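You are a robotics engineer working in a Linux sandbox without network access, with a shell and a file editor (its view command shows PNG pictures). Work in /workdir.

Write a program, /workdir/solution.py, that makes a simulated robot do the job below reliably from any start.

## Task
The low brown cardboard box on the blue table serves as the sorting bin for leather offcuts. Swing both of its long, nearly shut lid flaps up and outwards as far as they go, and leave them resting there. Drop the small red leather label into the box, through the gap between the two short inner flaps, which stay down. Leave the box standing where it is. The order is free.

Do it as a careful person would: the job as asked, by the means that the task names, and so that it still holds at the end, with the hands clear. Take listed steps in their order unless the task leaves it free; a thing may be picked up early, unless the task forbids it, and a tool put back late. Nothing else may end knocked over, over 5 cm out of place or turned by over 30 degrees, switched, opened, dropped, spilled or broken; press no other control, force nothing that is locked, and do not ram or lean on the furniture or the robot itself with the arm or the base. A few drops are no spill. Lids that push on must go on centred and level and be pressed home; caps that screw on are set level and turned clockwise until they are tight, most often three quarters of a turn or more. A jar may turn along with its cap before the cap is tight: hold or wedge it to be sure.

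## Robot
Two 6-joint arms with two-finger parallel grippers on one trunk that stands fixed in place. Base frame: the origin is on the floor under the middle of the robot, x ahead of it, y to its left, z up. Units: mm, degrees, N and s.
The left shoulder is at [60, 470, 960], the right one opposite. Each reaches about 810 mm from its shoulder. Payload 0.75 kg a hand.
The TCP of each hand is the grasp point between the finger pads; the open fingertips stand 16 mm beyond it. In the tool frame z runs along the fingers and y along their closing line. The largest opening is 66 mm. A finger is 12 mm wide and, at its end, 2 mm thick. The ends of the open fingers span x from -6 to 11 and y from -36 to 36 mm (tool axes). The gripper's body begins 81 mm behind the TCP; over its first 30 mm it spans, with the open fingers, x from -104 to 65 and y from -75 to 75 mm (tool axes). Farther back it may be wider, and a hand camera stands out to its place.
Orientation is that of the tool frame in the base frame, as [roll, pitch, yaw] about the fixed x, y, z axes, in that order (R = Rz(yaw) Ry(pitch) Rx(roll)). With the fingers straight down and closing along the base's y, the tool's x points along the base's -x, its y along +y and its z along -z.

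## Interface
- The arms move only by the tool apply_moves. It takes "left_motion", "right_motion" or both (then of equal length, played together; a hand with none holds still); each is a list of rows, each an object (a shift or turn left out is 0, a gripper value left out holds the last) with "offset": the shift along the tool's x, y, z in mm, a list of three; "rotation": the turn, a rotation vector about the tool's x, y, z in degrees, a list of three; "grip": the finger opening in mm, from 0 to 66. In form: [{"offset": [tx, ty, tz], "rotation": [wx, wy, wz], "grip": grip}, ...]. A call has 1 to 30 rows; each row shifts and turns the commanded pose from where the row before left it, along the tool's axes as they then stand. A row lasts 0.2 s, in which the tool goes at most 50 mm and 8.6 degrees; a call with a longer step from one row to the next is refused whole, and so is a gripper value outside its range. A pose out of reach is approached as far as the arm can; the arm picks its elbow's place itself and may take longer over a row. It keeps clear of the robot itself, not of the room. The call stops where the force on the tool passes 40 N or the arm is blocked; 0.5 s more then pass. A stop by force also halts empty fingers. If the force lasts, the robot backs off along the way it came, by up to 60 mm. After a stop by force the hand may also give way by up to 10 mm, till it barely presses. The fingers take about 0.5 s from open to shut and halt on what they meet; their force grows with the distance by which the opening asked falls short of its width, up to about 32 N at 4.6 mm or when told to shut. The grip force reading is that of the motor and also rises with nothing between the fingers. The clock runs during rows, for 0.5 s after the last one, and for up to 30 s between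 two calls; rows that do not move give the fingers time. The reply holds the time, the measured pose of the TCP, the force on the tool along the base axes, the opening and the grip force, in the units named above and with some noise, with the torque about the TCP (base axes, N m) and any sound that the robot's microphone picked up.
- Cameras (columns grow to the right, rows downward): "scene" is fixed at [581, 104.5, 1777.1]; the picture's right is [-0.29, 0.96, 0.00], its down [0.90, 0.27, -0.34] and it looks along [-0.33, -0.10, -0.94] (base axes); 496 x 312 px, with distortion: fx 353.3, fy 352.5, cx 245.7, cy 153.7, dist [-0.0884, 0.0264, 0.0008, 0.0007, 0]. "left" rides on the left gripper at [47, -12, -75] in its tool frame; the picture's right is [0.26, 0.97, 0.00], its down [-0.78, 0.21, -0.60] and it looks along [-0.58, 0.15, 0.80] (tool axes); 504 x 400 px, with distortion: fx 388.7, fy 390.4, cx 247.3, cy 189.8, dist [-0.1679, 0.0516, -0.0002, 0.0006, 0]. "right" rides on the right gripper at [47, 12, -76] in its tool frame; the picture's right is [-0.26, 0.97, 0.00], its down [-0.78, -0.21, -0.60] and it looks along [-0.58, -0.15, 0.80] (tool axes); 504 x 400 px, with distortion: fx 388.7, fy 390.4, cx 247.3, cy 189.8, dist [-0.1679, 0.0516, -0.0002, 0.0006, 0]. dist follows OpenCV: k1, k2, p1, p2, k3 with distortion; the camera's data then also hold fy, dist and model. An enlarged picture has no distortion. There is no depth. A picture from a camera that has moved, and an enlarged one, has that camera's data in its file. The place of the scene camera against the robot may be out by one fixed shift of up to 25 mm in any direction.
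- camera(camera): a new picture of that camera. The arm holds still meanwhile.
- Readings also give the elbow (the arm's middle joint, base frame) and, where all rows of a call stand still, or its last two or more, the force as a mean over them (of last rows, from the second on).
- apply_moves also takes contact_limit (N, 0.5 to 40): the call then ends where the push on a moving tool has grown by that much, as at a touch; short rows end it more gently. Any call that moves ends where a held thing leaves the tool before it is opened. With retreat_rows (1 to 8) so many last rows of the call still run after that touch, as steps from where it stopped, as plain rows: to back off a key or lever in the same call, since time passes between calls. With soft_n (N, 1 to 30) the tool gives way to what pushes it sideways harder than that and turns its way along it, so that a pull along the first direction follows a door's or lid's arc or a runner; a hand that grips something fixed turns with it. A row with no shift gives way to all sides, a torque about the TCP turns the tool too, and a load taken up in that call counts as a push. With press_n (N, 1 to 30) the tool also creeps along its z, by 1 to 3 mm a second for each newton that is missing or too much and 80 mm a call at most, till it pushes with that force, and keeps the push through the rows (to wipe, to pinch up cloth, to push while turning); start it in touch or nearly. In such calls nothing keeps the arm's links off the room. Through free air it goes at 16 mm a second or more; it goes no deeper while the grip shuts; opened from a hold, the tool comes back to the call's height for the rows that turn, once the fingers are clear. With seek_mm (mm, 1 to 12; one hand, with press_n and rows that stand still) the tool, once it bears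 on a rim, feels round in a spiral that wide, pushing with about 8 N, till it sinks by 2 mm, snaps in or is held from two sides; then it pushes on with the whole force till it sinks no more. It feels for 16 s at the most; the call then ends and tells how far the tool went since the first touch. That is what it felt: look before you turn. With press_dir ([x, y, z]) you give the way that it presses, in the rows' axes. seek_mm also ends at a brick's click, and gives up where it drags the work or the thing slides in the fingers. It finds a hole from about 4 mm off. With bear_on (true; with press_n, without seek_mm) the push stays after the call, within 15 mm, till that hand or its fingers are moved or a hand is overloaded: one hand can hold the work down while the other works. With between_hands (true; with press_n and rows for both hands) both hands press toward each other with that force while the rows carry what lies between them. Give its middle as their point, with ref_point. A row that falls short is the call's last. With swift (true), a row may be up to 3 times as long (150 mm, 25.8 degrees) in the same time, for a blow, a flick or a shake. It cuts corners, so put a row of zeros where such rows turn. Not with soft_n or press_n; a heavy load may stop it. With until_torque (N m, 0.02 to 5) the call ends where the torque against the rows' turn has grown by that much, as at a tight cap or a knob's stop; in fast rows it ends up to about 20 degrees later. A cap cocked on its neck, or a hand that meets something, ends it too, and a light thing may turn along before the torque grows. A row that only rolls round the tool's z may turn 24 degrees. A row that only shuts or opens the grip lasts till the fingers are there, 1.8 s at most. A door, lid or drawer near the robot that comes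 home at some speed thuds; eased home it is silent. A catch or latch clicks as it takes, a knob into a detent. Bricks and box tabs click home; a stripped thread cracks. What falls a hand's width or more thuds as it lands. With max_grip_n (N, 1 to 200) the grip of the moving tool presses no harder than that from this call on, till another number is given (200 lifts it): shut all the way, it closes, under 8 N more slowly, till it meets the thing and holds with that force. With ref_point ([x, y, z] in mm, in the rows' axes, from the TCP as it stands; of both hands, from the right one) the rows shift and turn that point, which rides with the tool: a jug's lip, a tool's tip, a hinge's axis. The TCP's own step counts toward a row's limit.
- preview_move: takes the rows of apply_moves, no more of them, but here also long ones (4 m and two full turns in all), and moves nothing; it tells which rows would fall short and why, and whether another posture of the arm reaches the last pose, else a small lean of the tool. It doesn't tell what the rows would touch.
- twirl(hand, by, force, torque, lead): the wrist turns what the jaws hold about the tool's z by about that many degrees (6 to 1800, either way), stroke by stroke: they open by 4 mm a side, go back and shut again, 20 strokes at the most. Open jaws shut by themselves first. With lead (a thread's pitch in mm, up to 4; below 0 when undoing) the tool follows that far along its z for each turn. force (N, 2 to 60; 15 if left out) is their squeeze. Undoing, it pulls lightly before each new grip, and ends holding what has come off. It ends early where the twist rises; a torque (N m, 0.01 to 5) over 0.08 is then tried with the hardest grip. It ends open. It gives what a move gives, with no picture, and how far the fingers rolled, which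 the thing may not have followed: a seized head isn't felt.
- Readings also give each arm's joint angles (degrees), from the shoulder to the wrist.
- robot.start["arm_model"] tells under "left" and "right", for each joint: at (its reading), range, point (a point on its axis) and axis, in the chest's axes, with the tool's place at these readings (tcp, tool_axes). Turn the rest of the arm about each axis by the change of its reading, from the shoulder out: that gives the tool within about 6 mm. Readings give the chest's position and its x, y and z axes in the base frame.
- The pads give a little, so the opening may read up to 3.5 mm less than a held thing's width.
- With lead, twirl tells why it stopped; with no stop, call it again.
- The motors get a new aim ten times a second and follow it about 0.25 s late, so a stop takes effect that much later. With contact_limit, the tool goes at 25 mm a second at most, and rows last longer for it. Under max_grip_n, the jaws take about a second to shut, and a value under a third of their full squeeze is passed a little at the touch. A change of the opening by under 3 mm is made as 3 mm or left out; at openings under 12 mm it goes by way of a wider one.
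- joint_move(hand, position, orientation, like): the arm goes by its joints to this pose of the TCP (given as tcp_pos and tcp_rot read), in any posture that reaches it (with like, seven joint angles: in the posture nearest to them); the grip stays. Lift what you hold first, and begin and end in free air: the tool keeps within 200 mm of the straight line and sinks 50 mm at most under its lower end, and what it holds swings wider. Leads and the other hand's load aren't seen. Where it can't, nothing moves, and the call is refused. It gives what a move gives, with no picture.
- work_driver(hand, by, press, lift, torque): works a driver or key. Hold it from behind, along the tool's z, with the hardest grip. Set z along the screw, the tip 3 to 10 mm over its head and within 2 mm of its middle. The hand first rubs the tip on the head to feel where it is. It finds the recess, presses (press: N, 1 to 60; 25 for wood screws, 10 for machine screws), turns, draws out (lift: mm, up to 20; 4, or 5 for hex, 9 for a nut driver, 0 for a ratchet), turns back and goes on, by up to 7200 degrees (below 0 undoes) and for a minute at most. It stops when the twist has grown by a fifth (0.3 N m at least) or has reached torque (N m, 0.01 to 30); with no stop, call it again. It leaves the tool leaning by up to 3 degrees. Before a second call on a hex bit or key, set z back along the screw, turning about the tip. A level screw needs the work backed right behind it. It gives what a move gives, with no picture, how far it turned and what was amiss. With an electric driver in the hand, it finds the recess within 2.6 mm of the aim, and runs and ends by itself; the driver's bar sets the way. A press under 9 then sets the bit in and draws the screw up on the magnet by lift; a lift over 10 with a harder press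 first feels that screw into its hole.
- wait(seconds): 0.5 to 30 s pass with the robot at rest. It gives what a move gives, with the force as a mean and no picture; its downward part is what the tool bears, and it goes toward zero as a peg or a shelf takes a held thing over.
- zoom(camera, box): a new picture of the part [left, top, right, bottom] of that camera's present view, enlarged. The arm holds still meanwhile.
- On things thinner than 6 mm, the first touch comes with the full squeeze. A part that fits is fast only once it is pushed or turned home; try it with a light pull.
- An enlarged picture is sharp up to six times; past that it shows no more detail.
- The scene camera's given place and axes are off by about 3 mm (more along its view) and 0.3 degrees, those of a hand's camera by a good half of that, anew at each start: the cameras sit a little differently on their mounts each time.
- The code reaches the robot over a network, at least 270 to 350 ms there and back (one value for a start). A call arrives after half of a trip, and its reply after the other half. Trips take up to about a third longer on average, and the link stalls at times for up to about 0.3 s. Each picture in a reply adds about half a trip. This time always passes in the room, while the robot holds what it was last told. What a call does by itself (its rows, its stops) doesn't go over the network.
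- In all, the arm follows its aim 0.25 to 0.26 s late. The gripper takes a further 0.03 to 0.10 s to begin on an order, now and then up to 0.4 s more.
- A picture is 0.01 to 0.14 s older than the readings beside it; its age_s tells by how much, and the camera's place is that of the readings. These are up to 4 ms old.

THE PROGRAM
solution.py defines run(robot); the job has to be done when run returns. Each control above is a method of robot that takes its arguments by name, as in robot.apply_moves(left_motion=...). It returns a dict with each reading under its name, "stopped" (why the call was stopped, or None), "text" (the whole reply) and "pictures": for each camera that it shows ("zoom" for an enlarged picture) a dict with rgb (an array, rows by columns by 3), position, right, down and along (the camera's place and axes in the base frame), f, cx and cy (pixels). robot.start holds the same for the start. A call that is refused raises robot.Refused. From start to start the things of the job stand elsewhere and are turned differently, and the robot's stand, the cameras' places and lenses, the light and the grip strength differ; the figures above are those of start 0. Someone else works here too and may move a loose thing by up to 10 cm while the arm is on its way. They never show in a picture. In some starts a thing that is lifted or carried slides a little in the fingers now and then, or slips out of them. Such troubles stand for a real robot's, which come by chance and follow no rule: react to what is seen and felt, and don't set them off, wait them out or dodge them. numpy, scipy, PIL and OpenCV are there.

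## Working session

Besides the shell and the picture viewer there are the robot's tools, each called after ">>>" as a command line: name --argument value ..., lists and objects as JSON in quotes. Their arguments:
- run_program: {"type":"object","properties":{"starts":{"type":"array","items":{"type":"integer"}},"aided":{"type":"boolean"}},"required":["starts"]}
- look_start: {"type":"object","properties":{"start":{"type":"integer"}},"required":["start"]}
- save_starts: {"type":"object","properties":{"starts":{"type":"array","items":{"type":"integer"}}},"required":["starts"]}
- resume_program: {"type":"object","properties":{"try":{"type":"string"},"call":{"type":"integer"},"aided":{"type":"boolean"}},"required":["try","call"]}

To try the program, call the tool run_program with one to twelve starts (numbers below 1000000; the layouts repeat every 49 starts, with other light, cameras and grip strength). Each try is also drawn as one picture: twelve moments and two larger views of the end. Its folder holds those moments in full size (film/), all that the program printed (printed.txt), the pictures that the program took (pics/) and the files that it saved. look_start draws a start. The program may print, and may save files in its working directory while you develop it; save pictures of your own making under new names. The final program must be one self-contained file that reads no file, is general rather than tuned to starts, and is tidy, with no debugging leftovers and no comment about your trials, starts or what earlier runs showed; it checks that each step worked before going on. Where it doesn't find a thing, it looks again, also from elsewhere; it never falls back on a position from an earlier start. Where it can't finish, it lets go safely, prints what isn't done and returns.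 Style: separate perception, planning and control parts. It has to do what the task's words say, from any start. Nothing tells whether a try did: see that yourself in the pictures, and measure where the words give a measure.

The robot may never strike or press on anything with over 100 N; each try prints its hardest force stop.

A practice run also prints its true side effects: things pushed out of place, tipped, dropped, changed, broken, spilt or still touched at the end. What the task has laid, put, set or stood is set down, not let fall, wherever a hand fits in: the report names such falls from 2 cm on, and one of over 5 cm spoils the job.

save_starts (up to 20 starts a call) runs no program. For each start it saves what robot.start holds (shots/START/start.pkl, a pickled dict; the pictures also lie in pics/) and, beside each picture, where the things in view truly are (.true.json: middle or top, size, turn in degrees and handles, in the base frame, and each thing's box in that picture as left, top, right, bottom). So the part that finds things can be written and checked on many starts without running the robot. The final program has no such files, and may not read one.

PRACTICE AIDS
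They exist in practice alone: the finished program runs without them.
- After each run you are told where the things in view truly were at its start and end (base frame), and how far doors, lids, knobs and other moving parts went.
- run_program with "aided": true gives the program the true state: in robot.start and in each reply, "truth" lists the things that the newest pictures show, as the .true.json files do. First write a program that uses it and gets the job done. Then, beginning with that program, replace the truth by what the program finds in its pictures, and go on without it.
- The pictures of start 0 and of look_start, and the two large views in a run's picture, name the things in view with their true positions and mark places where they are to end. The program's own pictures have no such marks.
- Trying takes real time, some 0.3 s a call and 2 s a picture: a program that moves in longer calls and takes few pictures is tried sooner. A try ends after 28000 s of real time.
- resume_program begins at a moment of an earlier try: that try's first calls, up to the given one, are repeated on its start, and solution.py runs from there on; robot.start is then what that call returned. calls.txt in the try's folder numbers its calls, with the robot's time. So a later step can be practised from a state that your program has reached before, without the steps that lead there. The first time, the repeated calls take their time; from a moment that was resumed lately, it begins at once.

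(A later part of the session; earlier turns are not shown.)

View /workdir/tmp/a.png

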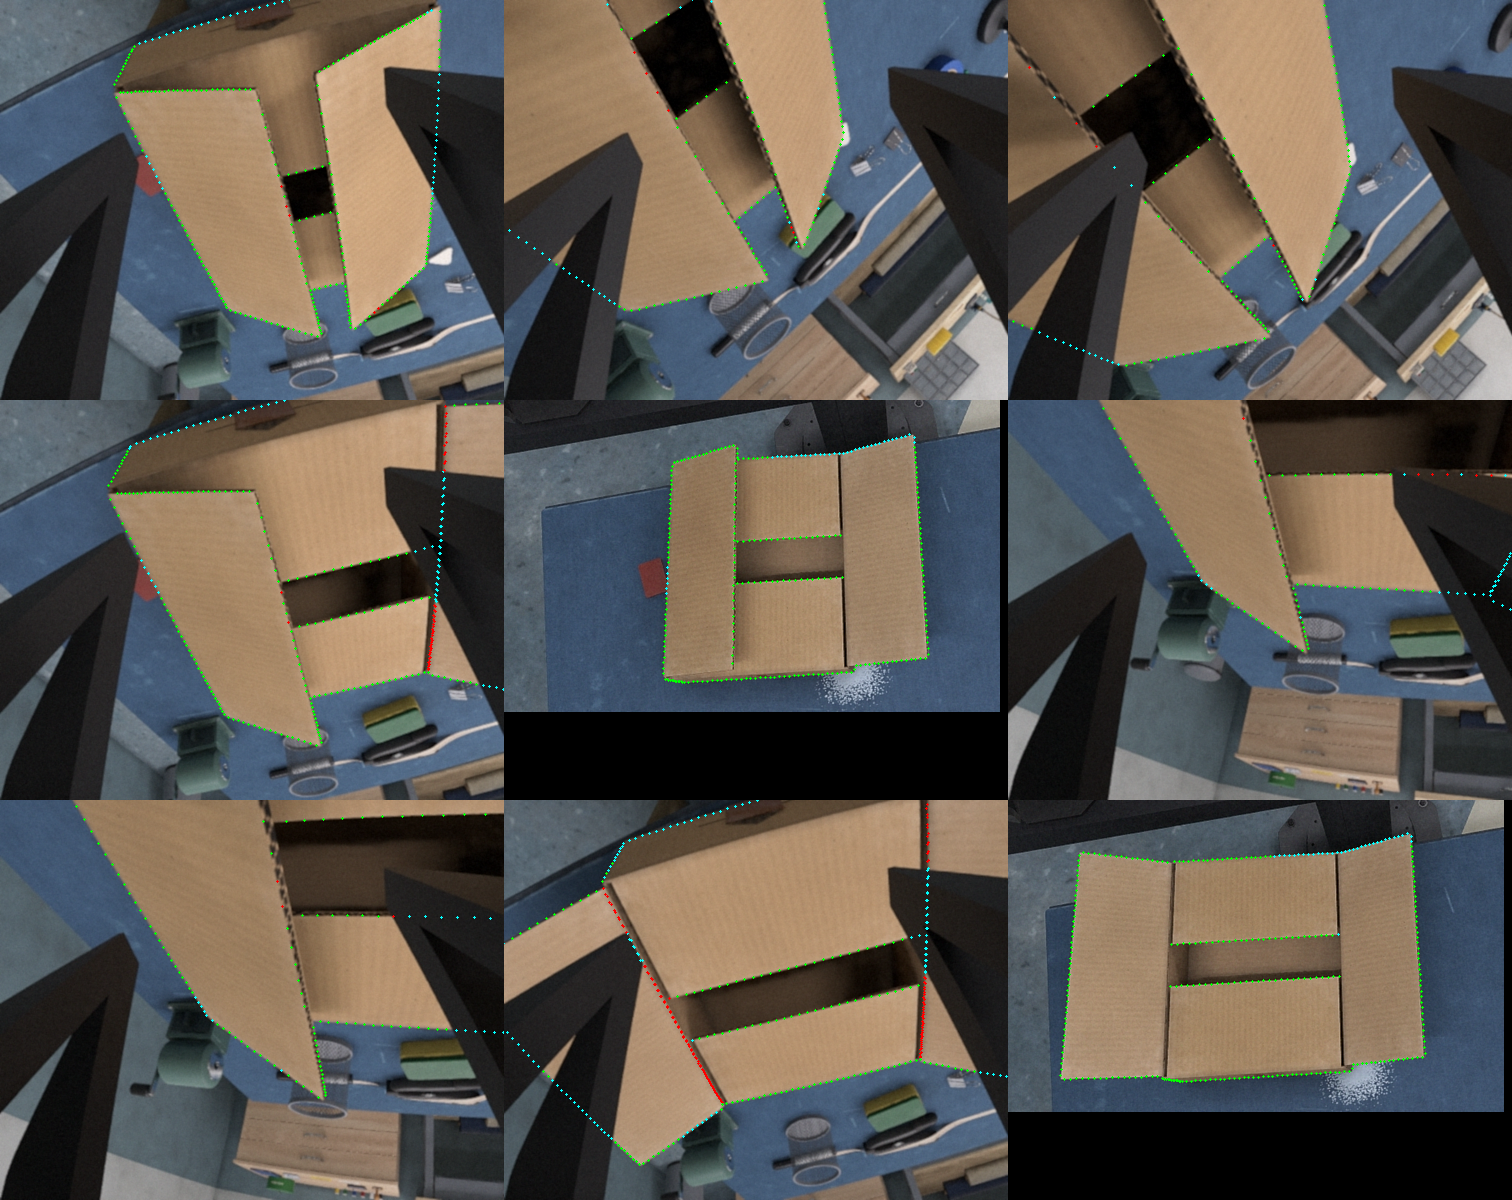

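```bash
cd /workdir; ls -la . src runs; cat src/a_head.py src/b_see.py
```

```text
.:
total 88
drwxr-xr-x  8 agent agent 4096 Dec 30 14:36 .
drwxr-xr-x 22 root  root  4096 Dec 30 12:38 ..
-rw-r--r--  1 agent agent 2093 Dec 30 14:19 dev.py
-rw-r--r--  1 agent agent  402 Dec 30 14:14 mont.py
drwxr-xr-x  2 agent agent 4096 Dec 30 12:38 pics
-rw-r--r--  1 agent agent  469 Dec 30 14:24 pics.py
-rw-r--r--  1 agent agent 1856 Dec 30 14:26 reach.py
drwxr-xr-x  7 agent agent 4096 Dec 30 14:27 runs
drwxr-xr-x 62 agent agent 4096 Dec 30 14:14 shots
-rw-r--r--  1 agent agent 5176 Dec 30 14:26 solution.py
drwxr-xr-x  2 agent agent 4096 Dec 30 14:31 src
drwxr-xr-x  3 agent agent 4096 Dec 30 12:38 start0
-rw-r--r--  1 agent agent  887 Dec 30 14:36 t_close.py
-rw-r--r--  1 agent agent 1884 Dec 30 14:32 t_col.py
-rw-r--r--  1 agent agent 2467 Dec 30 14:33 t_dims.py
-rw-r--r--  1 agent agent 1902 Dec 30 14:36 t_scene.py
-rw-r--r--  1 agent agent  962 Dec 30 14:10 tab.py
drwxr-xr-x  2 agent agent 4096 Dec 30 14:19 tmp
-rw-r--r--  1 agent agent  721 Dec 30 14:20 x1.py
-rw-r--r--  1 agent agent 1474 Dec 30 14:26 x2.py
-rw-r--r--  1 agent agent 3702 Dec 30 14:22 xlib.py

runs:
total 28
drwxr-xr-x 7 agent agent 4096 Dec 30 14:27 .
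drwxr-xr-x 8 agent agent 4096 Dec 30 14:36 ..
drwxr-xr-x 4 agent agent 4096 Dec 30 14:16 004_start1
drwxr-xr-x 4 agent agent 4096 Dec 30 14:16 005_start10
drwxr-xr-x 4 agent agent 4096 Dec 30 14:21 006_start1
drwxr-xr-x 4 agent agent 4096 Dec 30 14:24 007_start1
drwxr-xr-x 4 agent agent 4096 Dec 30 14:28 008_start4

src:
total 32
drwxr-xr-x 2 agent agent  4096 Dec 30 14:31 .
drwxr-xr-x 8 agent agent  4096 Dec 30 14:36 ..
-rw-r--r-- 1 agent agent  5434 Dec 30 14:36 a_head.py
-rw-r--r-- 1 agent agent 13530 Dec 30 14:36 b_see.py
"""Open both long flaps of the cardboard box and drop the red label into it.

Parts, in order: geometry, perception, planning, control, the job.
Units are mm, degrees and N, in the base frame unless a name says otherwise.
"""
import itertools
from dataclasses import dataclass, replace

import cv2
import numpy as np
from numpy.lib.stride_tricks import sliding_window_view
from scipy.spatial.transform import Rotation

# ============================================================================
# Geometry
# ============================================================================

LEFT, RIGHT = 1, -1                     # sides of the box and of the robot: the sign of y
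NAME = {LEFT: "left", RIGHT: "right"}

BOX_HALF = np.array([154.0, 124.0, 47.0])
DECK = 94.0                             # top of the short inner flaps over the table
GAP_HALF = 30.0                         # half the gap between the inner flaps
HINGE_Y, HINGE_Z = 123.0, 98.0          # the long flaps' hinges, in the box's frame
FLAP_HALF = np.array([151.3, 1.5, 61.0])
FLAP_AJAR, FLAP_STOP = -60.0, 60.0      # flap angles count outwards from upright
LABEL_HALF = np.array([27.0, 18.0, 1.5])


def turn(axis, degrees):
    """Matrix of a turn about the x, y or z axis."""
    c, s = np.cos(np.radians(degrees)), np.sin(np.radians(degrees))
    if axis == "x":
        return np.array([[1, 0, 0], [0, c, -s], [0, s, c]])
    if axis == "y":
        return np.array([[c, 0, s], [0, 1, 0], [-s, 0, c]])
    return np.array([[c, -s, 0], [s, c, 0], [0, 0, 1]])


def matrix(rotvec):
    return Rotation.from_rotvec(rotvec, degrees=True).as_matrix()


def rotvec(rot):
    return Rotation.from_matrix(rot).as_rotvec(degrees=True)


def unit(v):
    return v / np.maximum(np.linalg.norm(v, axis=-1, keepdims=True), 1e-9)


@dataclass
class Block:
    """A cuboid: its middle, its axes as columns, and half its size along each."""
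    centre: np.ndarray
    axes: np.ndarray
    half: np.ndarray

    def distance(self, points):
        """Distance of points from the surface; negative inside."""
        over = np.abs((points - self.centre) @ self.axes) - self.half
        return np.linalg.norm(np.maximum(over, 0), axis=-1) + np.minimum(over.max(axis=-1), 0)

    def entry(self, origin, rays):
        """For each ray, the multiple of it at which it enters the block; inf if it misses."""
        start, way = (origin - self.centre) @ self.axes, rays @ self.axes
        way = np.where(np.abs(way) < 1e-9, 1e-9, way)
        a, b = (-self.half - start) / way, (self.half - start) / way
        near, far = np.minimum(a, b).max(axis=-1), np.maximum(a, b).min(axis=-1)
        return np.where((near <= far) & (far > 0), near, np.inf)


@dataclass
class Thing:
    """Something that stands level: the middle of its underside, and its turn about z."""
    foot: np.ndarray
    yaw: float

    @property
    def axes(self):
        return turn("z", self.yaw)

    def at(self, local):
        return self.foot + np.asarray(local, float) @ self.axes.T

    def local(self, point):
        return (np.asarray(point) - self.foot) @ self.axes

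    def values(self):
        return np.r_[self.foot, self.yaw]

    def moved(self, shift):
        return replace(self, foot=self.foot + shift)


@dataclass
class Label(Thing):
    @classmethod
    def of(cls, values):
        return cls(np.array(values[:3]), values[3])

    def blocks(self):
        return [Block(self.at([0, 0, LABEL_HALF[2]]), self.axes, LABEL_HALF)]

    def rims(self):
        return np.zeros((3, 0, 3))


@dataclass
class Box(Thing):
    """The box's x runs along its hinges; flaps holds the angle of each long flap by side."""
    flaps: dict

    @classmethod
    def of(cls, values):
        return cls(np.array(values[:3]), values[3], {LEFT: values[4], RIGHT: values[5]})

    def values(self):
        return np.r_[self.foot, self.yaw, self.flaps[LEFT], self.flaps[RIGHT]]

    def with_flap(self, side, angle):
        return replace(self, flaps={**self.flaps, side: angle})

    def flap_point(self, side, x, radius, angle):
        """A point given by its place along a flap's hinge and by polar coordinates about it."""
        a = np.radians(angle)
        return self.at([x, side * (HINGE_Y + radius * np.sin(a)), HINGE_Z + radius * np.cos(a)])

    def flap_block(self, side):
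        angle = self.flaps[side]
        return Block(self.flap_point(side, 0, FLAP_HALF[2], angle),
                     self.axes @ turn("x", -side * angle), FLAP_HALF)

    def body_block(self):
        return Block(self.at([0, 0, BOX_HALF[2]]), self.axes, BOX_HALF)

    def blocks(self):
        return [self.body_block(), self.flap_block(LEFT), self.flap_block(RIGHT)]

    def rims(self):
        """Edges of lit faces that show within the outline: points, directions, outward normals."""
        t, (x, y, _) = np.linspace(-0.95, 0.95, 30)[:, None], self.axes.T
        lines = [(self.at([s * GAP_HALF, 0, DECK]), y * BOX_HALF[1], -s * x) for s in (1, -1)]
        for side in (LEFT, RIGHT):
            flap = self.flap_block(side)
            length, thickness, width = (flap.axes * flap.half).T
            face = flap.centre + side * thickness
            lines += [(face + width, length, unit(width)), (face - length, width, -x)]
        return np.concatenate([np.broadcast_arrays(middle + t * half, unit(half), out)
                               for middle, half, out in lines], axis=1)


# ============================================================================
# Perception
# ============================================================================

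def ramp(x, low, high):
    return np.clip((x - low) / (high - low), 0, 1)


class Picture:
    """A picture with its camera. The camera's error is taken as a turn about pivot."""

    def __init__(self, data, pivot=None):
        self.rgb = np.asarray(data["rgb"], np.float32)
        self.position = np.array(data["position"], float)
        self.axes = Rotation.from_matrix(np.column_stack([data[k] for k in ("right", "down", "along")])).as_matrix()
        self.pivot = self.position if pivot is None else pivot
        self.focal = np.array([data["f"], data.get("fy", data["f"])])
        self.middle = np.array([data["cx"], data["cy"]])
        self.dist = np.array(data.get("dist", np.zeros(5)), float)
        self.size = np.array(self.rgb.shape[1::-1])

    def camera(self, error):
        """Place and axes of the camera, given its error as a rotation vector."""
        rot = matrix(error)
        return self.pivot + rot @ (self.position - self.pivot), rot @ self.axes

    def project(self, points, error=np.zeros(3)):
        """Pixels of points; those behind or far beside the camera land far outside."""
        position, axes = self.camera(error)
        seen = (np.atleast_2d(points) - position) @ axes
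        x, y = (seen[:, :2] / np.maximum(seen[:, 2:], 1e-3)).T
        k1, k2, p1, p2, k3 = self.dist
        r2 = np.minimum(x * x + y * y, 1.5)
        gain = 1 + r2 * (k1 + r2 * (k2 + r2 * k3))
        x, y = np.clip(x, -9, 9), np.clip(y, -9, 9)
        bent = np.c_[x * gain + 2 * p1 * x * y + p2 * (r2 + 2 * x * x),
                     y * gain + 2 * p2 * x * y + p1 * (r2 + 2 * y * y)]
        return self.middle + self.focal * bent

    def rays(self, pixels, error=np.zeros(3)):
        """The camera's place and the directions in which it sees these pixels."""
        position, axes = self.camera(error)
        flat = ((np.atleast_2d(pixels) - self.middle) / self.focal).reshape(-1, 1, 2)
        flat = cv2.undistortPoints(flat, np.eye(3), self.dist).reshape(-1, 2)
        return position, np.c_[flat, np.ones(len(flat))] @ axes.T

    def on_level(self, pixels, height, error=np.zeros(3)):
        position, rays = self.rays(pixels, error)
        return position + rays * ((height - position[2]) / np.minimum(rays[:, 2:], -1e-3))

    def shows(self, pixels, border=0):
        return np.all((pixels >= border) & (pixels <= self.size - 1 - border), axis=-1)

    def evidence(self, kind):
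        """Per pixel +1 where it has the colour of this kind of thing, -1 where it has another,
        0 where it is as dark as the robot; and a linear colour signal to locate edges in."""
        r, g, b = cv2.split(cv2.GaussianBlur(self.rgb, (0, 0), 0.8))
        total = r + g + b + 15
        warm, rosy = (r - b) / total, (r - 2 * g + b) / (2 * total)
        known = np.maximum(ramp(total, 170, 230), ramp(np.abs(r - b), 12, 22))
        is_red = ramp(rosy, 0.04, 0.07) * ramp(warm, 0.02, 0.08)
        if kind is Label:
            return (2 * is_red - 1) * known, self.rgb[..., 0] - self.rgb[..., 1]
        burnt = ramp(r, 240, 250)
        brown = np.maximum(ramp(rosy, -0.05, -0.03), burnt)
        usual = warm[(warm > 0.05) & (brown > 0.5) & (total > 200)]
        least = np.clip(0.5 * np.median(usual), 0.035, 0.075) if usual.size else 0.05
        is_card = brown * ramp(warm - least * (1 - 0.5 * burnt), -0.02, 0.02)
        return (2 * is_card - 1) * known * (1 - is_red), self.rgb[..., 0] - self.rgb[..., 2]


def sample(image, pixels):
    """Image values at pixels (an array of rows of points); 0 outside the image."""
    if pixels.size == 0:
        return np.zeros(pixels.shape[:2])
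    return cv2.remap(image, pixels.astype(np.float32), None, cv2.INTER_LINEAR, borderValue=0)


def edge_samples(half, spacing):
    """Points on the twelve edges of a cuboid, clear of its corners, and their edges' axes."""
    points, along = [], []
    for axis in range(3):
        if half[axis] > 2 * spacing:
            span = half[axis] - max(spacing / 2, 4.5)
            for t, a, b in itertools.product(np.linspace(-span, span, int(2 * span / spacing) + 1), (-1, 1), (-1, 1)):
                points.append(np.roll([t, a * half[(axis + 1) % 3], b * half[(axis + 2) % 3]], axis))
                along.append(np.eye(3)[axis])
    return np.array(points), np.array(along)


@dataclass
class Fit:
    thing: Thing
    error: np.ndarray       # of the camera's axes, as a rotation vector
    spread: np.ndarray      # standard deviations of the thing's values and of the error
    support: float          # share of the visible outline that lies on an edge in the picture
    seen: float             # share of the whole outline that does


class OutlineFit:
    """Fits a thing's edges to a picture. The state is the thing's values followed by the
    camera's error; sigma tells for each how far it may be from the guess."""

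    TICKS = np.arange(-12, 13)

    def __init__(self, picture, guess, error, sigma):
        self.picture, self.kind = picture, type(guess)
        self.prior, self.sigma = np.r_[guess.values(), error], np.array(sigma, float)
        self.evidence, self.signal = picture.evidence(self.kind)
        self.light = cv2.GaussianBlur(picture.rgb.mean(axis=2), (0, 0), 0.7)
        spacing = 1.5 if self.kind is Label else 7.0
        self.samples = [edge_samples(block.half, spacing) for block in guess.blocks()]

    def points(self, state):
        """All sample points: those of the blocks' edges, then those of the rims."""
        thing = self.kind.of(state)
        edges = [b.centre + p @ b.axes.T for b, (p, _) in zip(thing.blocks(), self.samples)]
        return np.vstack(edges + [thing.rims()[0]])

    def lines(self, state, index, along, outward):
        """Indices, pixels and outward normals in the picture of these sample points."""
        points = self.points(state)[index]
        pixels, ahead, beside = (self.picture.project(points + d, state[-3:]) for d in (0, along, outward))
        normals = unit(ahead - pixels)[:, ::-1] * [1, -1]
        return index, pixels, normals * np.sign(np.sum(normals * (beside - pixels), axis=1))[:, None]

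    def outline(self, state):
        """Search lines at the points that have the background on one side."""
        blocks, eye = self.kind.of(state).blocks(), self.picture.camera(state[-3:])[0]
        along = np.vstack([a @ b.axes.T for b, (_, a) in zip(blocks, self.samples)])
        rays = self.points(state)[:len(along)] - eye
        aside = 0.05 * unit(np.cross(rays, along))
        free = [np.all([np.isinf(b.entry(eye, rays + s * aside)) for b in blocks], axis=0) for s in (1, -1)]
        index = np.flatnonzero(free[0] != free[1])
        return self.lines(state, index, along[index], (aside * np.where(free[0], 1, -1)[:, None])[index])

    def rims(self, state):
        """Search lines at the rim points in view that have more of the thing behind them."""
        thing, eye = self.kind.of(state), self.picture.camera(state[-3:])[0]
        points, along, outward = thing.rims()
        inside, beyond = (np.min([b.entry(eye, points + d * outward - eye) for b in thing.blocks()], axis=0)
                          for d in (-3, 8))
        index = np.flatnonzero((np.abs(inside - 1) < 1e-3) & (beyond > 0.999) & np.isfinite(beyond))
        first = sum(len(p) for p, _ in self.samples)
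        return self.lines(state, first + index, along[index], outward[index])

    def profiles(self, image, pixels, normals, step):
        return sample(image, pixels[:, None] + normals[:, None] * (self.TICKS * step)[None, :, None])

    def steepest(self, profiles, best):
        """Where the profiles fall, near the ticks best + 4."""
        near = best[:, None] + np.arange(1, 8)
        fall = np.maximum(-np.diff(np.take_along_axis(profiles, near, axis=1), axis=1), 0) ** 2 + 1e-6
        return np.sum(fall * (self.TICKS[near[:, 1:]] - 0.5), axis=1) / fall.sum(axis=1)

    def colour_edges(self, pixels, normals, step):
        """Offsets along the normals to the nearest edges of the thing's colour, where there
        is one, and where the picture could have shown one."""
        window = sliding_window_view(self.profiles(self.evidence, pixels, normals, step), 9, axis=1)
        inner, outer = window[..., :4].mean(axis=2), -window[..., 5:].mean(axis=2)
        best = np.argmax(inner + outer - 0.02 * np.abs(self.TICKS[4:-4]), axis=1)
        found = np.minimum(inner, outer)[np.arange(len(best)), best] > 0.45
        offsets = step * self.steepest(self.profiles(self.signal, pixels, normals, step), best)
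        open_view = (np.abs(window[:, 8, :3]).mean(axis=1) > 0.6) & (np.abs(window[:, 8, 6:]).mean(axis=1) > 0.6)
        return offsets, found, open_view

    def shade_edges(self, pixels, normals, step):
        """Offsets along the normals to where a face of the thing's colour drops into shade."""
        light = self.profiles(self.light, pixels, normals, step)
        window = sliding_window_view(light, 9, axis=1)
        drop = window[..., 2:4].mean(axis=2) - window[..., 5:7].mean(axis=2)
        best = np.argmax(drop * (1 - 0.04 * np.abs(self.TICKS[4:-4])), axis=1)
        rows = np.arange(len(best))
        found = drop[rows, best] > 0.12 * window[rows, best, 1] + 2
        found &= self.profiles(self.evidence, pixels, normals, step)[rows, best] > 0.5
        return step * self.steepest(light, best), found & self.picture.shows(pixels, 12 * step)

    def contrast(self, state, shifts, width):
        """How well the outline, shifted by each of these pixel offsets, parts the colours."""
        _, pixels, normals = self.outline(state)
        inner, outer = (sample(self.evidence, shifts[:, None] + pixels + s * width * normals) for s in (-1, 1))
        return np.sum(np.minimum(inner, -outer), axis=1)

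    def step(self, state, index, normals, offsets, scale):
        """One robust Gauss-Newton step; returns the new state and its information matrix."""
        def across(x):
            return np.sum(self.picture.project(self.points(x)[index], x[-3:]) * normals, axis=1)
        base = across(state)
        slope = np.column_stack([(across(state + 0.01 * e) - base) / 0.01 for e in np.eye(len(state))])
        change = np.zeros(len(state))
        for width in (4 * scale, 2 * scale, scale, scale):
            weight = 0.15 / scale ** 2 / (1 + ((offsets - slope @ change) / (1.5 * width)) ** 2) ** 2
            information = slope.T @ (slope * weight[:, None]) + np.diag(self.sigma ** -2)
            pull = slope.T @ (weight * offsets) + (self.prior - state) / self.sigma ** 2
            change = np.linalg.solve(information, pull)
        return state + change, information

    def slide(self, state, reach):
        """The state that moves the outline, within reach pixels, to where it fits best."""
        ticks = np.arange(-reach, reach + 1, 4.0)
        shifts = np.array(list(itertools.product(ticks, ticks)))
        shift = shifts[np.argmax(sum(self.contrast(state, shifts, w) for w in (4, 10, 16)))]
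        index, pixels, normals = self.outline(state)
        shown = self.picture.shows(pixels + shift)
        index, goals, normals = index[shown], pixels[shown] + shift, normals[shown]
        for scale in (reach, 4.0):
            now = self.picture.project(self.points(state)[index], state[-3:])
            state, _ = self.step(state, index, normals, np.sum(normals * (goals - now), axis=1), scale)
        return state

    def solve(self, reach=0):
        """Refine the guess, after a search over reach pixels either way."""
        state = self.slide(self.prior, reach) if reach else self.prior
        for step in (4, 4, 3, 2, 2, 1, 1, 1) if reach else (2, 2, 1, 1, 1):
            index, pixels, normals = self.outline(state)
            offsets, found, open_view = self.colour_edges(pixels, normals, step)
            if found.sum() < 12:
                return Fit(self.kind.of(self.prior), self.prior[-3:], self.sigma, 0.0, 0.0)
            matches = [(index[found], normals[found], offsets[found])]
            if step <= 2:
                rim_index, rim_pixels, rim_normals = self.rims(state)
                rim_offsets, use = self.shade_edges(rim_pixels, rim_normals, step)
                matches.append((rim_index[use], rim_normals[use], rim_offsets[use]))
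            state, information = self.step(state, *map(np.concatenate, zip(*matches)), 0.7 * step ** 1.5)
        good = found & (np.abs(offsets) < 2.0)
        return Fit(self.kind.of(state), state[-3:], np.sqrt(np.diag(np.linalg.inv(information))),
                   good.sum() / max((good | open_view).sum(), 1), good.mean())


def blobs(picture, kind, least=12):
    """Pixel sets with the colour of this kind of thing, the largest first."""
    mask = (picture.evidence(kind)[0] > 0.3).astype(np.uint8)
    count, marks, stats, _ = cv2.connectedComponentsWithStats(mask)
    order = sorted(range(1, count), key=lambda i: -stats[i, cv2.CC_STAT_AREA])
    return [np.argwhere(marks == i)[:, ::-1].astype(float) for i in order if stats[i, cv2.CC_STAT_AREA] >= least]


def footprint(points):
    """Middle, long side, short side and the long side's direction of the rectangle round points."""
    middle, (a, b), angle = cv2.minAreaRect(points[:, :2].astype(np.float32))
    return np.array(middle), max(a, b), min(a, b), ((angle if a >= b else angle + 90) + 90) % 180 - 90
```

```bash
cd /workdir; cat dev.py; echo ------; cat xlib.py; echo -----; cat x2.py; echo -----; cat reach.py; echo ----; cat t_scene.py; echo ----; cat t_close.py
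```

```text
import pickle,json,numpy as np,cv2
from scipy.spatial.transform import Rotation as Rot
def start(s): return pickle.load(open(f'shots/{s}/start.pkl','rb'))
def truth(s):
    T={}
    for c in ['scene','left','right']:
        for t in json.load(open(f'shots/{s}/pics/000_{c}.true.json'))['things']: T.setdefault(t['name'],t)
    return T
def loadpic(path):
    p=json.load(open(path+'.json'))
    for k in ['position','right','down','along','dist']:
        if k in p: p[k]=np.array(p[k],float)
    p['rgb']=cv2.imread(path+'.png')[...,::-1].copy(); return p
def proj(p,X):
    X=np.atleast_2d(X)-p['position']; z=X@p['along']; x=X@p['right']/z; y=X@p['down']/z
    if 'dist' in p:
        k1,k2,p1,p2,k3=p['dist']; r2=x*x+y*y; g=1+k1*r2+k2*r2*r2
        x,y=x*g+2*p1*x*y+p2*(r2+2*x*x),y*g+p1*(r2+2*y*y)+2*p2*x*y
    return np.c_[p['cx']+p['f']*x,p['cy']+p.get('fy',p['f'])*y]
def Rz(a): return Rot.from_euler('z',a,degrees=True).as_matrix()
def boxedges(T):
    b=T['cardboard box']; R=Rz(b['yaw']); c=np.array([*b['centre'][:2],820.]); E=[]
    def loop(P): 
        for i in range(len(P)): E.append((c+R@np.array(P[i]),c+R@np.array(P[(i+1)%len(P)])))
    for z in (0,92): loop([(154,124,z),(-154,124,z),(-154,-124,z),(154,-124,z)])
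    for s,n in ((-1,'front'),(1,'back')):
        a=np.radians(T[f'cardboard box {n} flap']['now']); y=s*(122+121*np.sin(a)); z=97+121*np.cos(a)
        loop([(152,s*122,97),(-152,s*122,97),(-152,y,z),(152,y,z)])
    for s in (-1,1): E.append((c+R@[s*30,-120,93],c+R@[s*30,120,93]))
    return E
def draw(p,E,k=2):
    im=cv2.resize(p['rgb'][...,::-1],None,fx=k,fy=k,interpolation=cv2.INTER_CUBIC)
    for a,b in E:
        P=proj(p,np.linspace(a,b,30)); cv2.polylines(im,[((P+.5)*k-.5).round().astype(np.int32)],False,(0,255,0),1)
    return im
def grid(ims,n,path):
    h=max(i.shape[0] for i in ims); w=max(i.shape[1] for i in ims)
    ims=[cv2.copyMakeBorder(i,0,h-i.shape[0],0,w-i.shape[1],cv2.BORDER_CONSTANT) for i in ims]
    while len(ims)%n: ims.append(ims[0]*0)
    cv2.imwrite(path,np.vstack([np.hstack(ims[i:i+n]) for i in range(0,len(ims),n)]))
------
import numpy as np, pickle, time
from scipy.spatial.transform import Rotation as Rot

def Rm(rpy): return Rot.from_euler('xyz', rpy, degrees=True).as_matrix()
def rot(ax,a): return Rot.from_euler(ax,a,degrees=True).as_matrix()
def down(yaw): return rot('z',yaw) @ np.diag([-1.,1,-1])
LOG=[]
class Kin:
    def __init__(s,start,side):
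        m=start['arm_model'][side]; s.idx=[0,1,3,4,5,6]
        s.at=np.array(m['at'])[s.idx]; s.pt=np.array(m['point'])[s.idx]+start['chest position']; s.ax=np.array(m['axis'])[s.idx]
        s.ax/=np.linalg.norm(s.ax,axis=1)[:,None]
        s.tcp=np.array(m['tcp'])+start['chest position']; s.R0=Rot.from_matrix(np.array(m['tool_axes']).T).as_matrix()
    def fk(s,q):
        R=np.eye(3); t=np.zeros(3); A=[];P=[]
        for a,p,d in zip(s.ax,s.pt,np.radians(q-s.at)):
            A.append(R@a); P.append(R@p+t); Q=Rot.from_rotvec(a*d).as_matrix(); t=t+R@(p-Q@p); R=R@Q
        x=R@s.tcp+t; A=np.array(A)
        return x,R@s.R0,np.vstack([np.cross(A,x-np.array(P)).T,A.T])
    def ik(s,p,R,q):
        q=np.array(q,float)
        for i in range(30):
            x,Q,J=s.fk(q); e=np.r_[p-x,Rot.from_matrix(R@Q.T).as_rotvec()]
            q+=np.degrees(np.clip(np.linalg.solve(J,e),-.3,.3))
        return q
class Arm:
    def __init__(s, robot, side):
        s.r=robot; s.side=side; s.last=robot.start; s.k=Kin(robot.start,side)
        s.p=np.array(robot.start[side+'_tcp_pos']); s.R=Rm(robot.start[side+'_tcp_rot'])
    @property
    def pos(s): return np.array(s.last[s.side+'_tcp_pos'])
    @property
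    def rot(s): return Rm(s.last[s.side+'_tcp_rot'])
    @property
    def q(s): return np.array(s.last[s.side+'_joint angles'])[s.k.idx]
    def rows(s,p,R,step=30,turn=7,grip=None):
        rv=Rot.from_matrix(s.R.T@R).as_rotvec(degrees=True); d=np.array(p)-s.p
        n=int(max(1,np.ceil(np.linalg.norm(d)/step),np.ceil(np.linalg.norm(rv)/turn)))
        out=[]
        for i in range(n):
            row={'offset':list(map(float,s.R.T@d/n)),'rotation':list(map(float,rv/n))}
            if grip is not None: row['grip']=grip
            out.append(row); s.R=s.R@Rot.from_rotvec(rv/n,degrees=True).as_matrix()
        s.p=np.array(p,float); return out
    def go(s,p,R,step=30,grip=None,**kw):
        return s.run(s.rows(p,R,step,grip=grip),**kw)
    def run(s,rows,**kw):
        q0=s.q
        for i in range(0,len(rows),30):
            r=s.r.apply_moves(**{s.side+'_motion':rows[i:i+30]},**kw); s.last=r; LOG.append(r)
            if 'out of reach' in r['text']: print('SHORT',r['text'].split('out of reach')[1][:200]); s.p=s.pos; s.R=s.rot
            if r['stopped']: s.p=s.pos
        e=Rot.from_matrix(s.rot@s.R.T).as_rotvec(degrees=True)
        qm=s.k.ik(s.pos,s.rot,s.q); qc=s.k.ik(s.p,s.R,s.q)
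        np.set_printoptions(suppress=True,linewidth=250)
        print('t',r['time'],'cmd',s.p.round(0),'err',(s.pos-s.p).round(1),e.round(1),'dq',(s.q-q0).round(0),'qerr',(qm-qc).round(2),'F',r[s.side+'_ft_force'],'gap',r[s.side+'_finger_gap'],r['stopped'] and r['stopped'][:70])
        return r
    def settle(s,p,R,n=3,tol=1.5):
        s.go(p,R)
        for i in range(n):
            if np.linalg.norm(s.pos-p)<tol: break
            s.go(s.p+p-s.pos,R@s.rot.T@s.R)
def zoomat(robot,X,w):
    c=robot.start['pictures']['scene']; h=w*312/496
    d=X-c['position']; u=c['cx']+c['f']*d@c['right']/(d@c['along']); v=c['cy']+c['f']*d@c['down']/(d@c['along'])
    u=np.clip(u,w/2,496-w/2); v=np.clip(v,h/2,312-h/2)
    r=robot.zoom(camera='scene',box=[int(u-w/2),int(v-h/2),int(u+w/2),int(v+h/2)]); LOG.append(r); return r
def snap(robot,c):
    r=robot.camera(camera=c); LOG.append(r); return r
def TT(r): return {t['name']:t for t in r['truth']}
-----
def flap(robot,a,s,xb,l0,l1,ps):
    T=TT(robot.start); b=T['cardboard box']; B=rot('z',b['yaw']); o=np.array([*b['centre'][:2],820.])
    name='cardboard box %s flap'%('back' if s>0 else 'front')
    def pose(y,z,lean):
        R=B@rot('x',s*lean)@rot('y',-ps)@down(0)
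        return o+B@[xb,s*y,z]-R@[0,-s*33,16],R
    def show(r):
        T=TT(r); print('    flap',T[name]['now'],'box',T['cardboard box']['centre'],T['cardboard box']['yaw'],T['cardboard box']['tilt'])
    a.go(o+B@[-190,-20,300],B@rot('y',-5)@down(0)); snap(robot,a.side)
    t=np.tan(np.radians(l0+12))
    a.go(*pose(-50*t,207,l0)); snap(robot,a.side)
    a.settle(*pose(-15*t,172,l0),n=2); snap(robot,a.side)
    show(a.go(*pose(25*t,132,l0),step=10)); snap(robot,a.side)
    for ph in [-64,-54,-42,-25,-10,5,20,35,45,50,54,58,62,66,70]:
        r=np.interp(ph,[-74,-50],[110,100]); lean=np.interp(ph,[-60,60],[l0,l1])
        show(a.go(*pose(122+r*np.sin(np.radians(ph)),97+r*np.cos(np.radians(ph)),lean),step=8))
        if ph in (-25,5,58): snap(robot,a.side)
    show(a.go(a.p+[0,-s*10,25],a.R))
    show(a.go(a.p+[0,-s*30,60],a.R))
    show(robot.wait(seconds=5))
    a.go(o+B@[-190,-20,300],B@rot('y',-5)@down(0)); snap(robot,a.side)
    a.go([300,-420,1140],down(0))
    snap(robot,'scene'); zoomat(robot,o+[0,0,100],260)
def run(robot):
    a=Arm(robot,'right'); l=Arm(robot,'left')
    flap(robot,a,1,-50,30,60,15)
    flap(robot,a,-1,-50,20,10,20)
    pickle.dump(LOG,open('log.pkl','wb'))
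-----
from dev import *
from xlib import *
import itertools
L1=np.hypot(59.5,300); A1=np.degrees(np.arctan2(59.5,300))
def ik(side,p,R):
    s=1 if side=='left' else -1
    W=p-200*R[:,2]-[60,470*s,960]; yaw=np.degrees(np.arctan2(W[1],W[0])); r=np.hypot(W[0],W[1]); d=np.hypot(r,W[2])
    if d>L1+300: return None,d
    g=np.degrees(np.arccos((d*d-L1*L1-300**2)/(2*L1*300))); b=np.degrees(np.arccos((d*d+L1*L1-300**2)/(2*L1*d)))
    q2=np.degrees(np.arctan2(r,W[2]))-b-A1; q3=g+A1
    M=(rot('z',yaw)@rot('y',q2+q3)).T@R
    q4,q5,q6=Rot.from_matrix(M).as_euler('ZYZ',degrees=True)
    return np.array([-s*yaw,q2,q3,-s*q4,q5,-s*q6]),d
if __name__=='__main__':
  st=start(1)
  print(ik('left',np.array(st['left_tcp_pos']),Rm(st['left_tcp_rot'])),st['left_joint angles'])
  def margin(side,o,yaw,s,xb,l0,l1,ps):
    B=rot('z',yaw); m=99
    for y,z,l in [(-12-np.sin(np.radians(l0))*35,185,l0),(12,129,l0)]+[(122+100*np.sin(np.radians(ph)),97+100*np.cos(np.radians(ph)),np.interp(ph,[-60,60],[l0,l1])) for ph in (-50,-25,0,30,60)]+[(190,200,l1)]:
        R=B@rot('x',s*l)@rot('y',-ps)@down(0); p=o+B@[xb,s*y,z]-R@[0,-s*33,16]
        q,d=ik(side,p,R)
        if q is None: return -99
        m=min(m,126-q[4],q[4]-15,q[2]-25,70-q[1],170-q[2])
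    return m
  for n in (0,1,3,4,8,9,20,21,27,45,48,16,15,44):
    b=truth(n)['cardboard box']; o=np.array([*b['centre'][:2],820.]); out=f"{n} {o[:2]} {b['yaw']}"
    for s in (1,-1):
      for side in ('left','right'):
        best=None
        for xb,l0,l1,ps in itertools.product((-30,-60,-90,-120),(10,25,40,55),(-20,0,25,50,65),(0,15,30)):
            m=margin(side,o,b['yaw'],s,xb,l0,l1,ps); c=(min(m,12)+xb/30-ps/15-abs(l0-25)/15-abs(l1-15)/30,round(m),xb,l0,l1,ps)
            if best is None or c>best: best=c
        out+=f" | {'L' if s>0 else 'R'}flap {side}: {best[1:] if best[1]>-5 else '-'}"
    print(out)
----
import sys,time
from dev import *
exec(open('src/a_head.py').read()+open('src/b_see.py').read())
np.set_printoptions(precision=1,suppress=True,linewidth=200)
def show(pic,fit,k=2):
    im=cv2.resize(pic.rgb[...,::-1].astype(np.uint8),None,fx=k,fy=k,interpolation=cv2.INTER_CUBIC)
    o=OutlineFit(pic,fit.thing,fit.error,np.ones(len(fit.spread))); i,px,n=o.outline(o.prior); off,f,ov=o.colour_edges(px,n,1)
    i2,px2,n2=o.rims(o.prior); off2,f2=o.shade_edges(px2,n2,1); px=np.vstack([px,px2]); off=np.r_[off,off2]; f=np.r_[f,f2]; ov=np.r_[ov,f2]
    for p,a,b,c in zip(px,off,f,ov):
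        if abs(p).max()<5000: cv2.circle(im,tuple(((p+.5)*k-.5).round().astype(int)),1,(0,255,0) if b and abs(a)<1.5 else (0,0,255) if c else (255,255,0),-1)
    return im
def tbox(T):
    b=T['cardboard box']; return Box(np.array([*b['centre'][:2],820.]),b['yaw'],{LEFT:T['cardboard box back flap']['now'],RIGHT:T['cardboard box front flap']['now']})
if __name__=='__main__':
    ims=[]
    for s in range(60):
        st=start(s); T=truth(s); tb=tbox(T); pic=Picture(st['pictures']['scene']); t=time.time()
        px=blobs(pic,Box)[0]; m,a,b,yaw=footprint(pic.on_level(px,930))
        f=OutlineFit(pic,Box(np.r_[m,820],yaw,{LEFT:-60,RIGHT:-60}),np.zeros(3),[30,30,30,15,1,1,.3,.3,.3]).solve(8)
        out=f'{s} {a:.0f} {b:.0f} {f.thing.values()-tb.values()} {f.support:.2f} {f.seen:.2f} t={time.time()-t:.2f}'
        for c in ('left','right'):
            p=Picture(st['pictures'][c],np.array(st[c+'_tcp_pos']))
            g=OutlineFit(p,f.thing,np.zeros(3),[15,15,15,.5,1,1,3,3,3]).solve(60)
            if g.seen>.2: out+=f' | {c[0]} {(g.thing.values()-tb.values())[:3]} {g.error} sp {g.spread[:3]} {g.support:.2f} {g.seen:.2f}'
            if s in (0,1,4,6): ims.append(show(p,g,1))
        if s in (0,1,4,6): ims.append(show(pic,f,1))
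        if s<30 or f.support<.8: print(out)
    grid(ims,3,'tmp/a.png')
----
from t_scene import *
L=pickle.load(open('runs/008_start4/log.pkl','rb')); ims=[]
for r in L:
    tcp=np.array(r['right_tcp_pos']) if 'right_tcp_pos' in r else tcp
    for c,d in r['pictures'].items():
        T={t['name']:t for t in r['truth']}
        if c=='scene': continue
        tb=tbox(T); pic=Picture(d,tcp if c=='right' else None)
        o=OutlineFit(pic,tb,np.zeros(3),[15,15,15,.3,1,1]+[3 if c=='right' else .3]*3); g=o.solve(50 if c=='right' else 20)
        x=np.r_[g.thing.values(),g.error]; i,px,n=o.rims(x); off,f=o.shade_edges(px,n,1); k=(i-sum(len(p) for p,_ in o.samples))//30
        print(c,(g.thing.values()-tb.values()),g.error,g.spread[:6],'%.2f %.2f'%(g.support,g.seen),[np.median(off[f&(k==j)]).round(1).item() if (f&(k==j)).sum()>3 else None for j in range(6)])
        ims.append(show(pic,g,1))
grid([ims[i] for i in (0,1,2,7,8,10,11,16,17)],3,'tmp/a.png')
```

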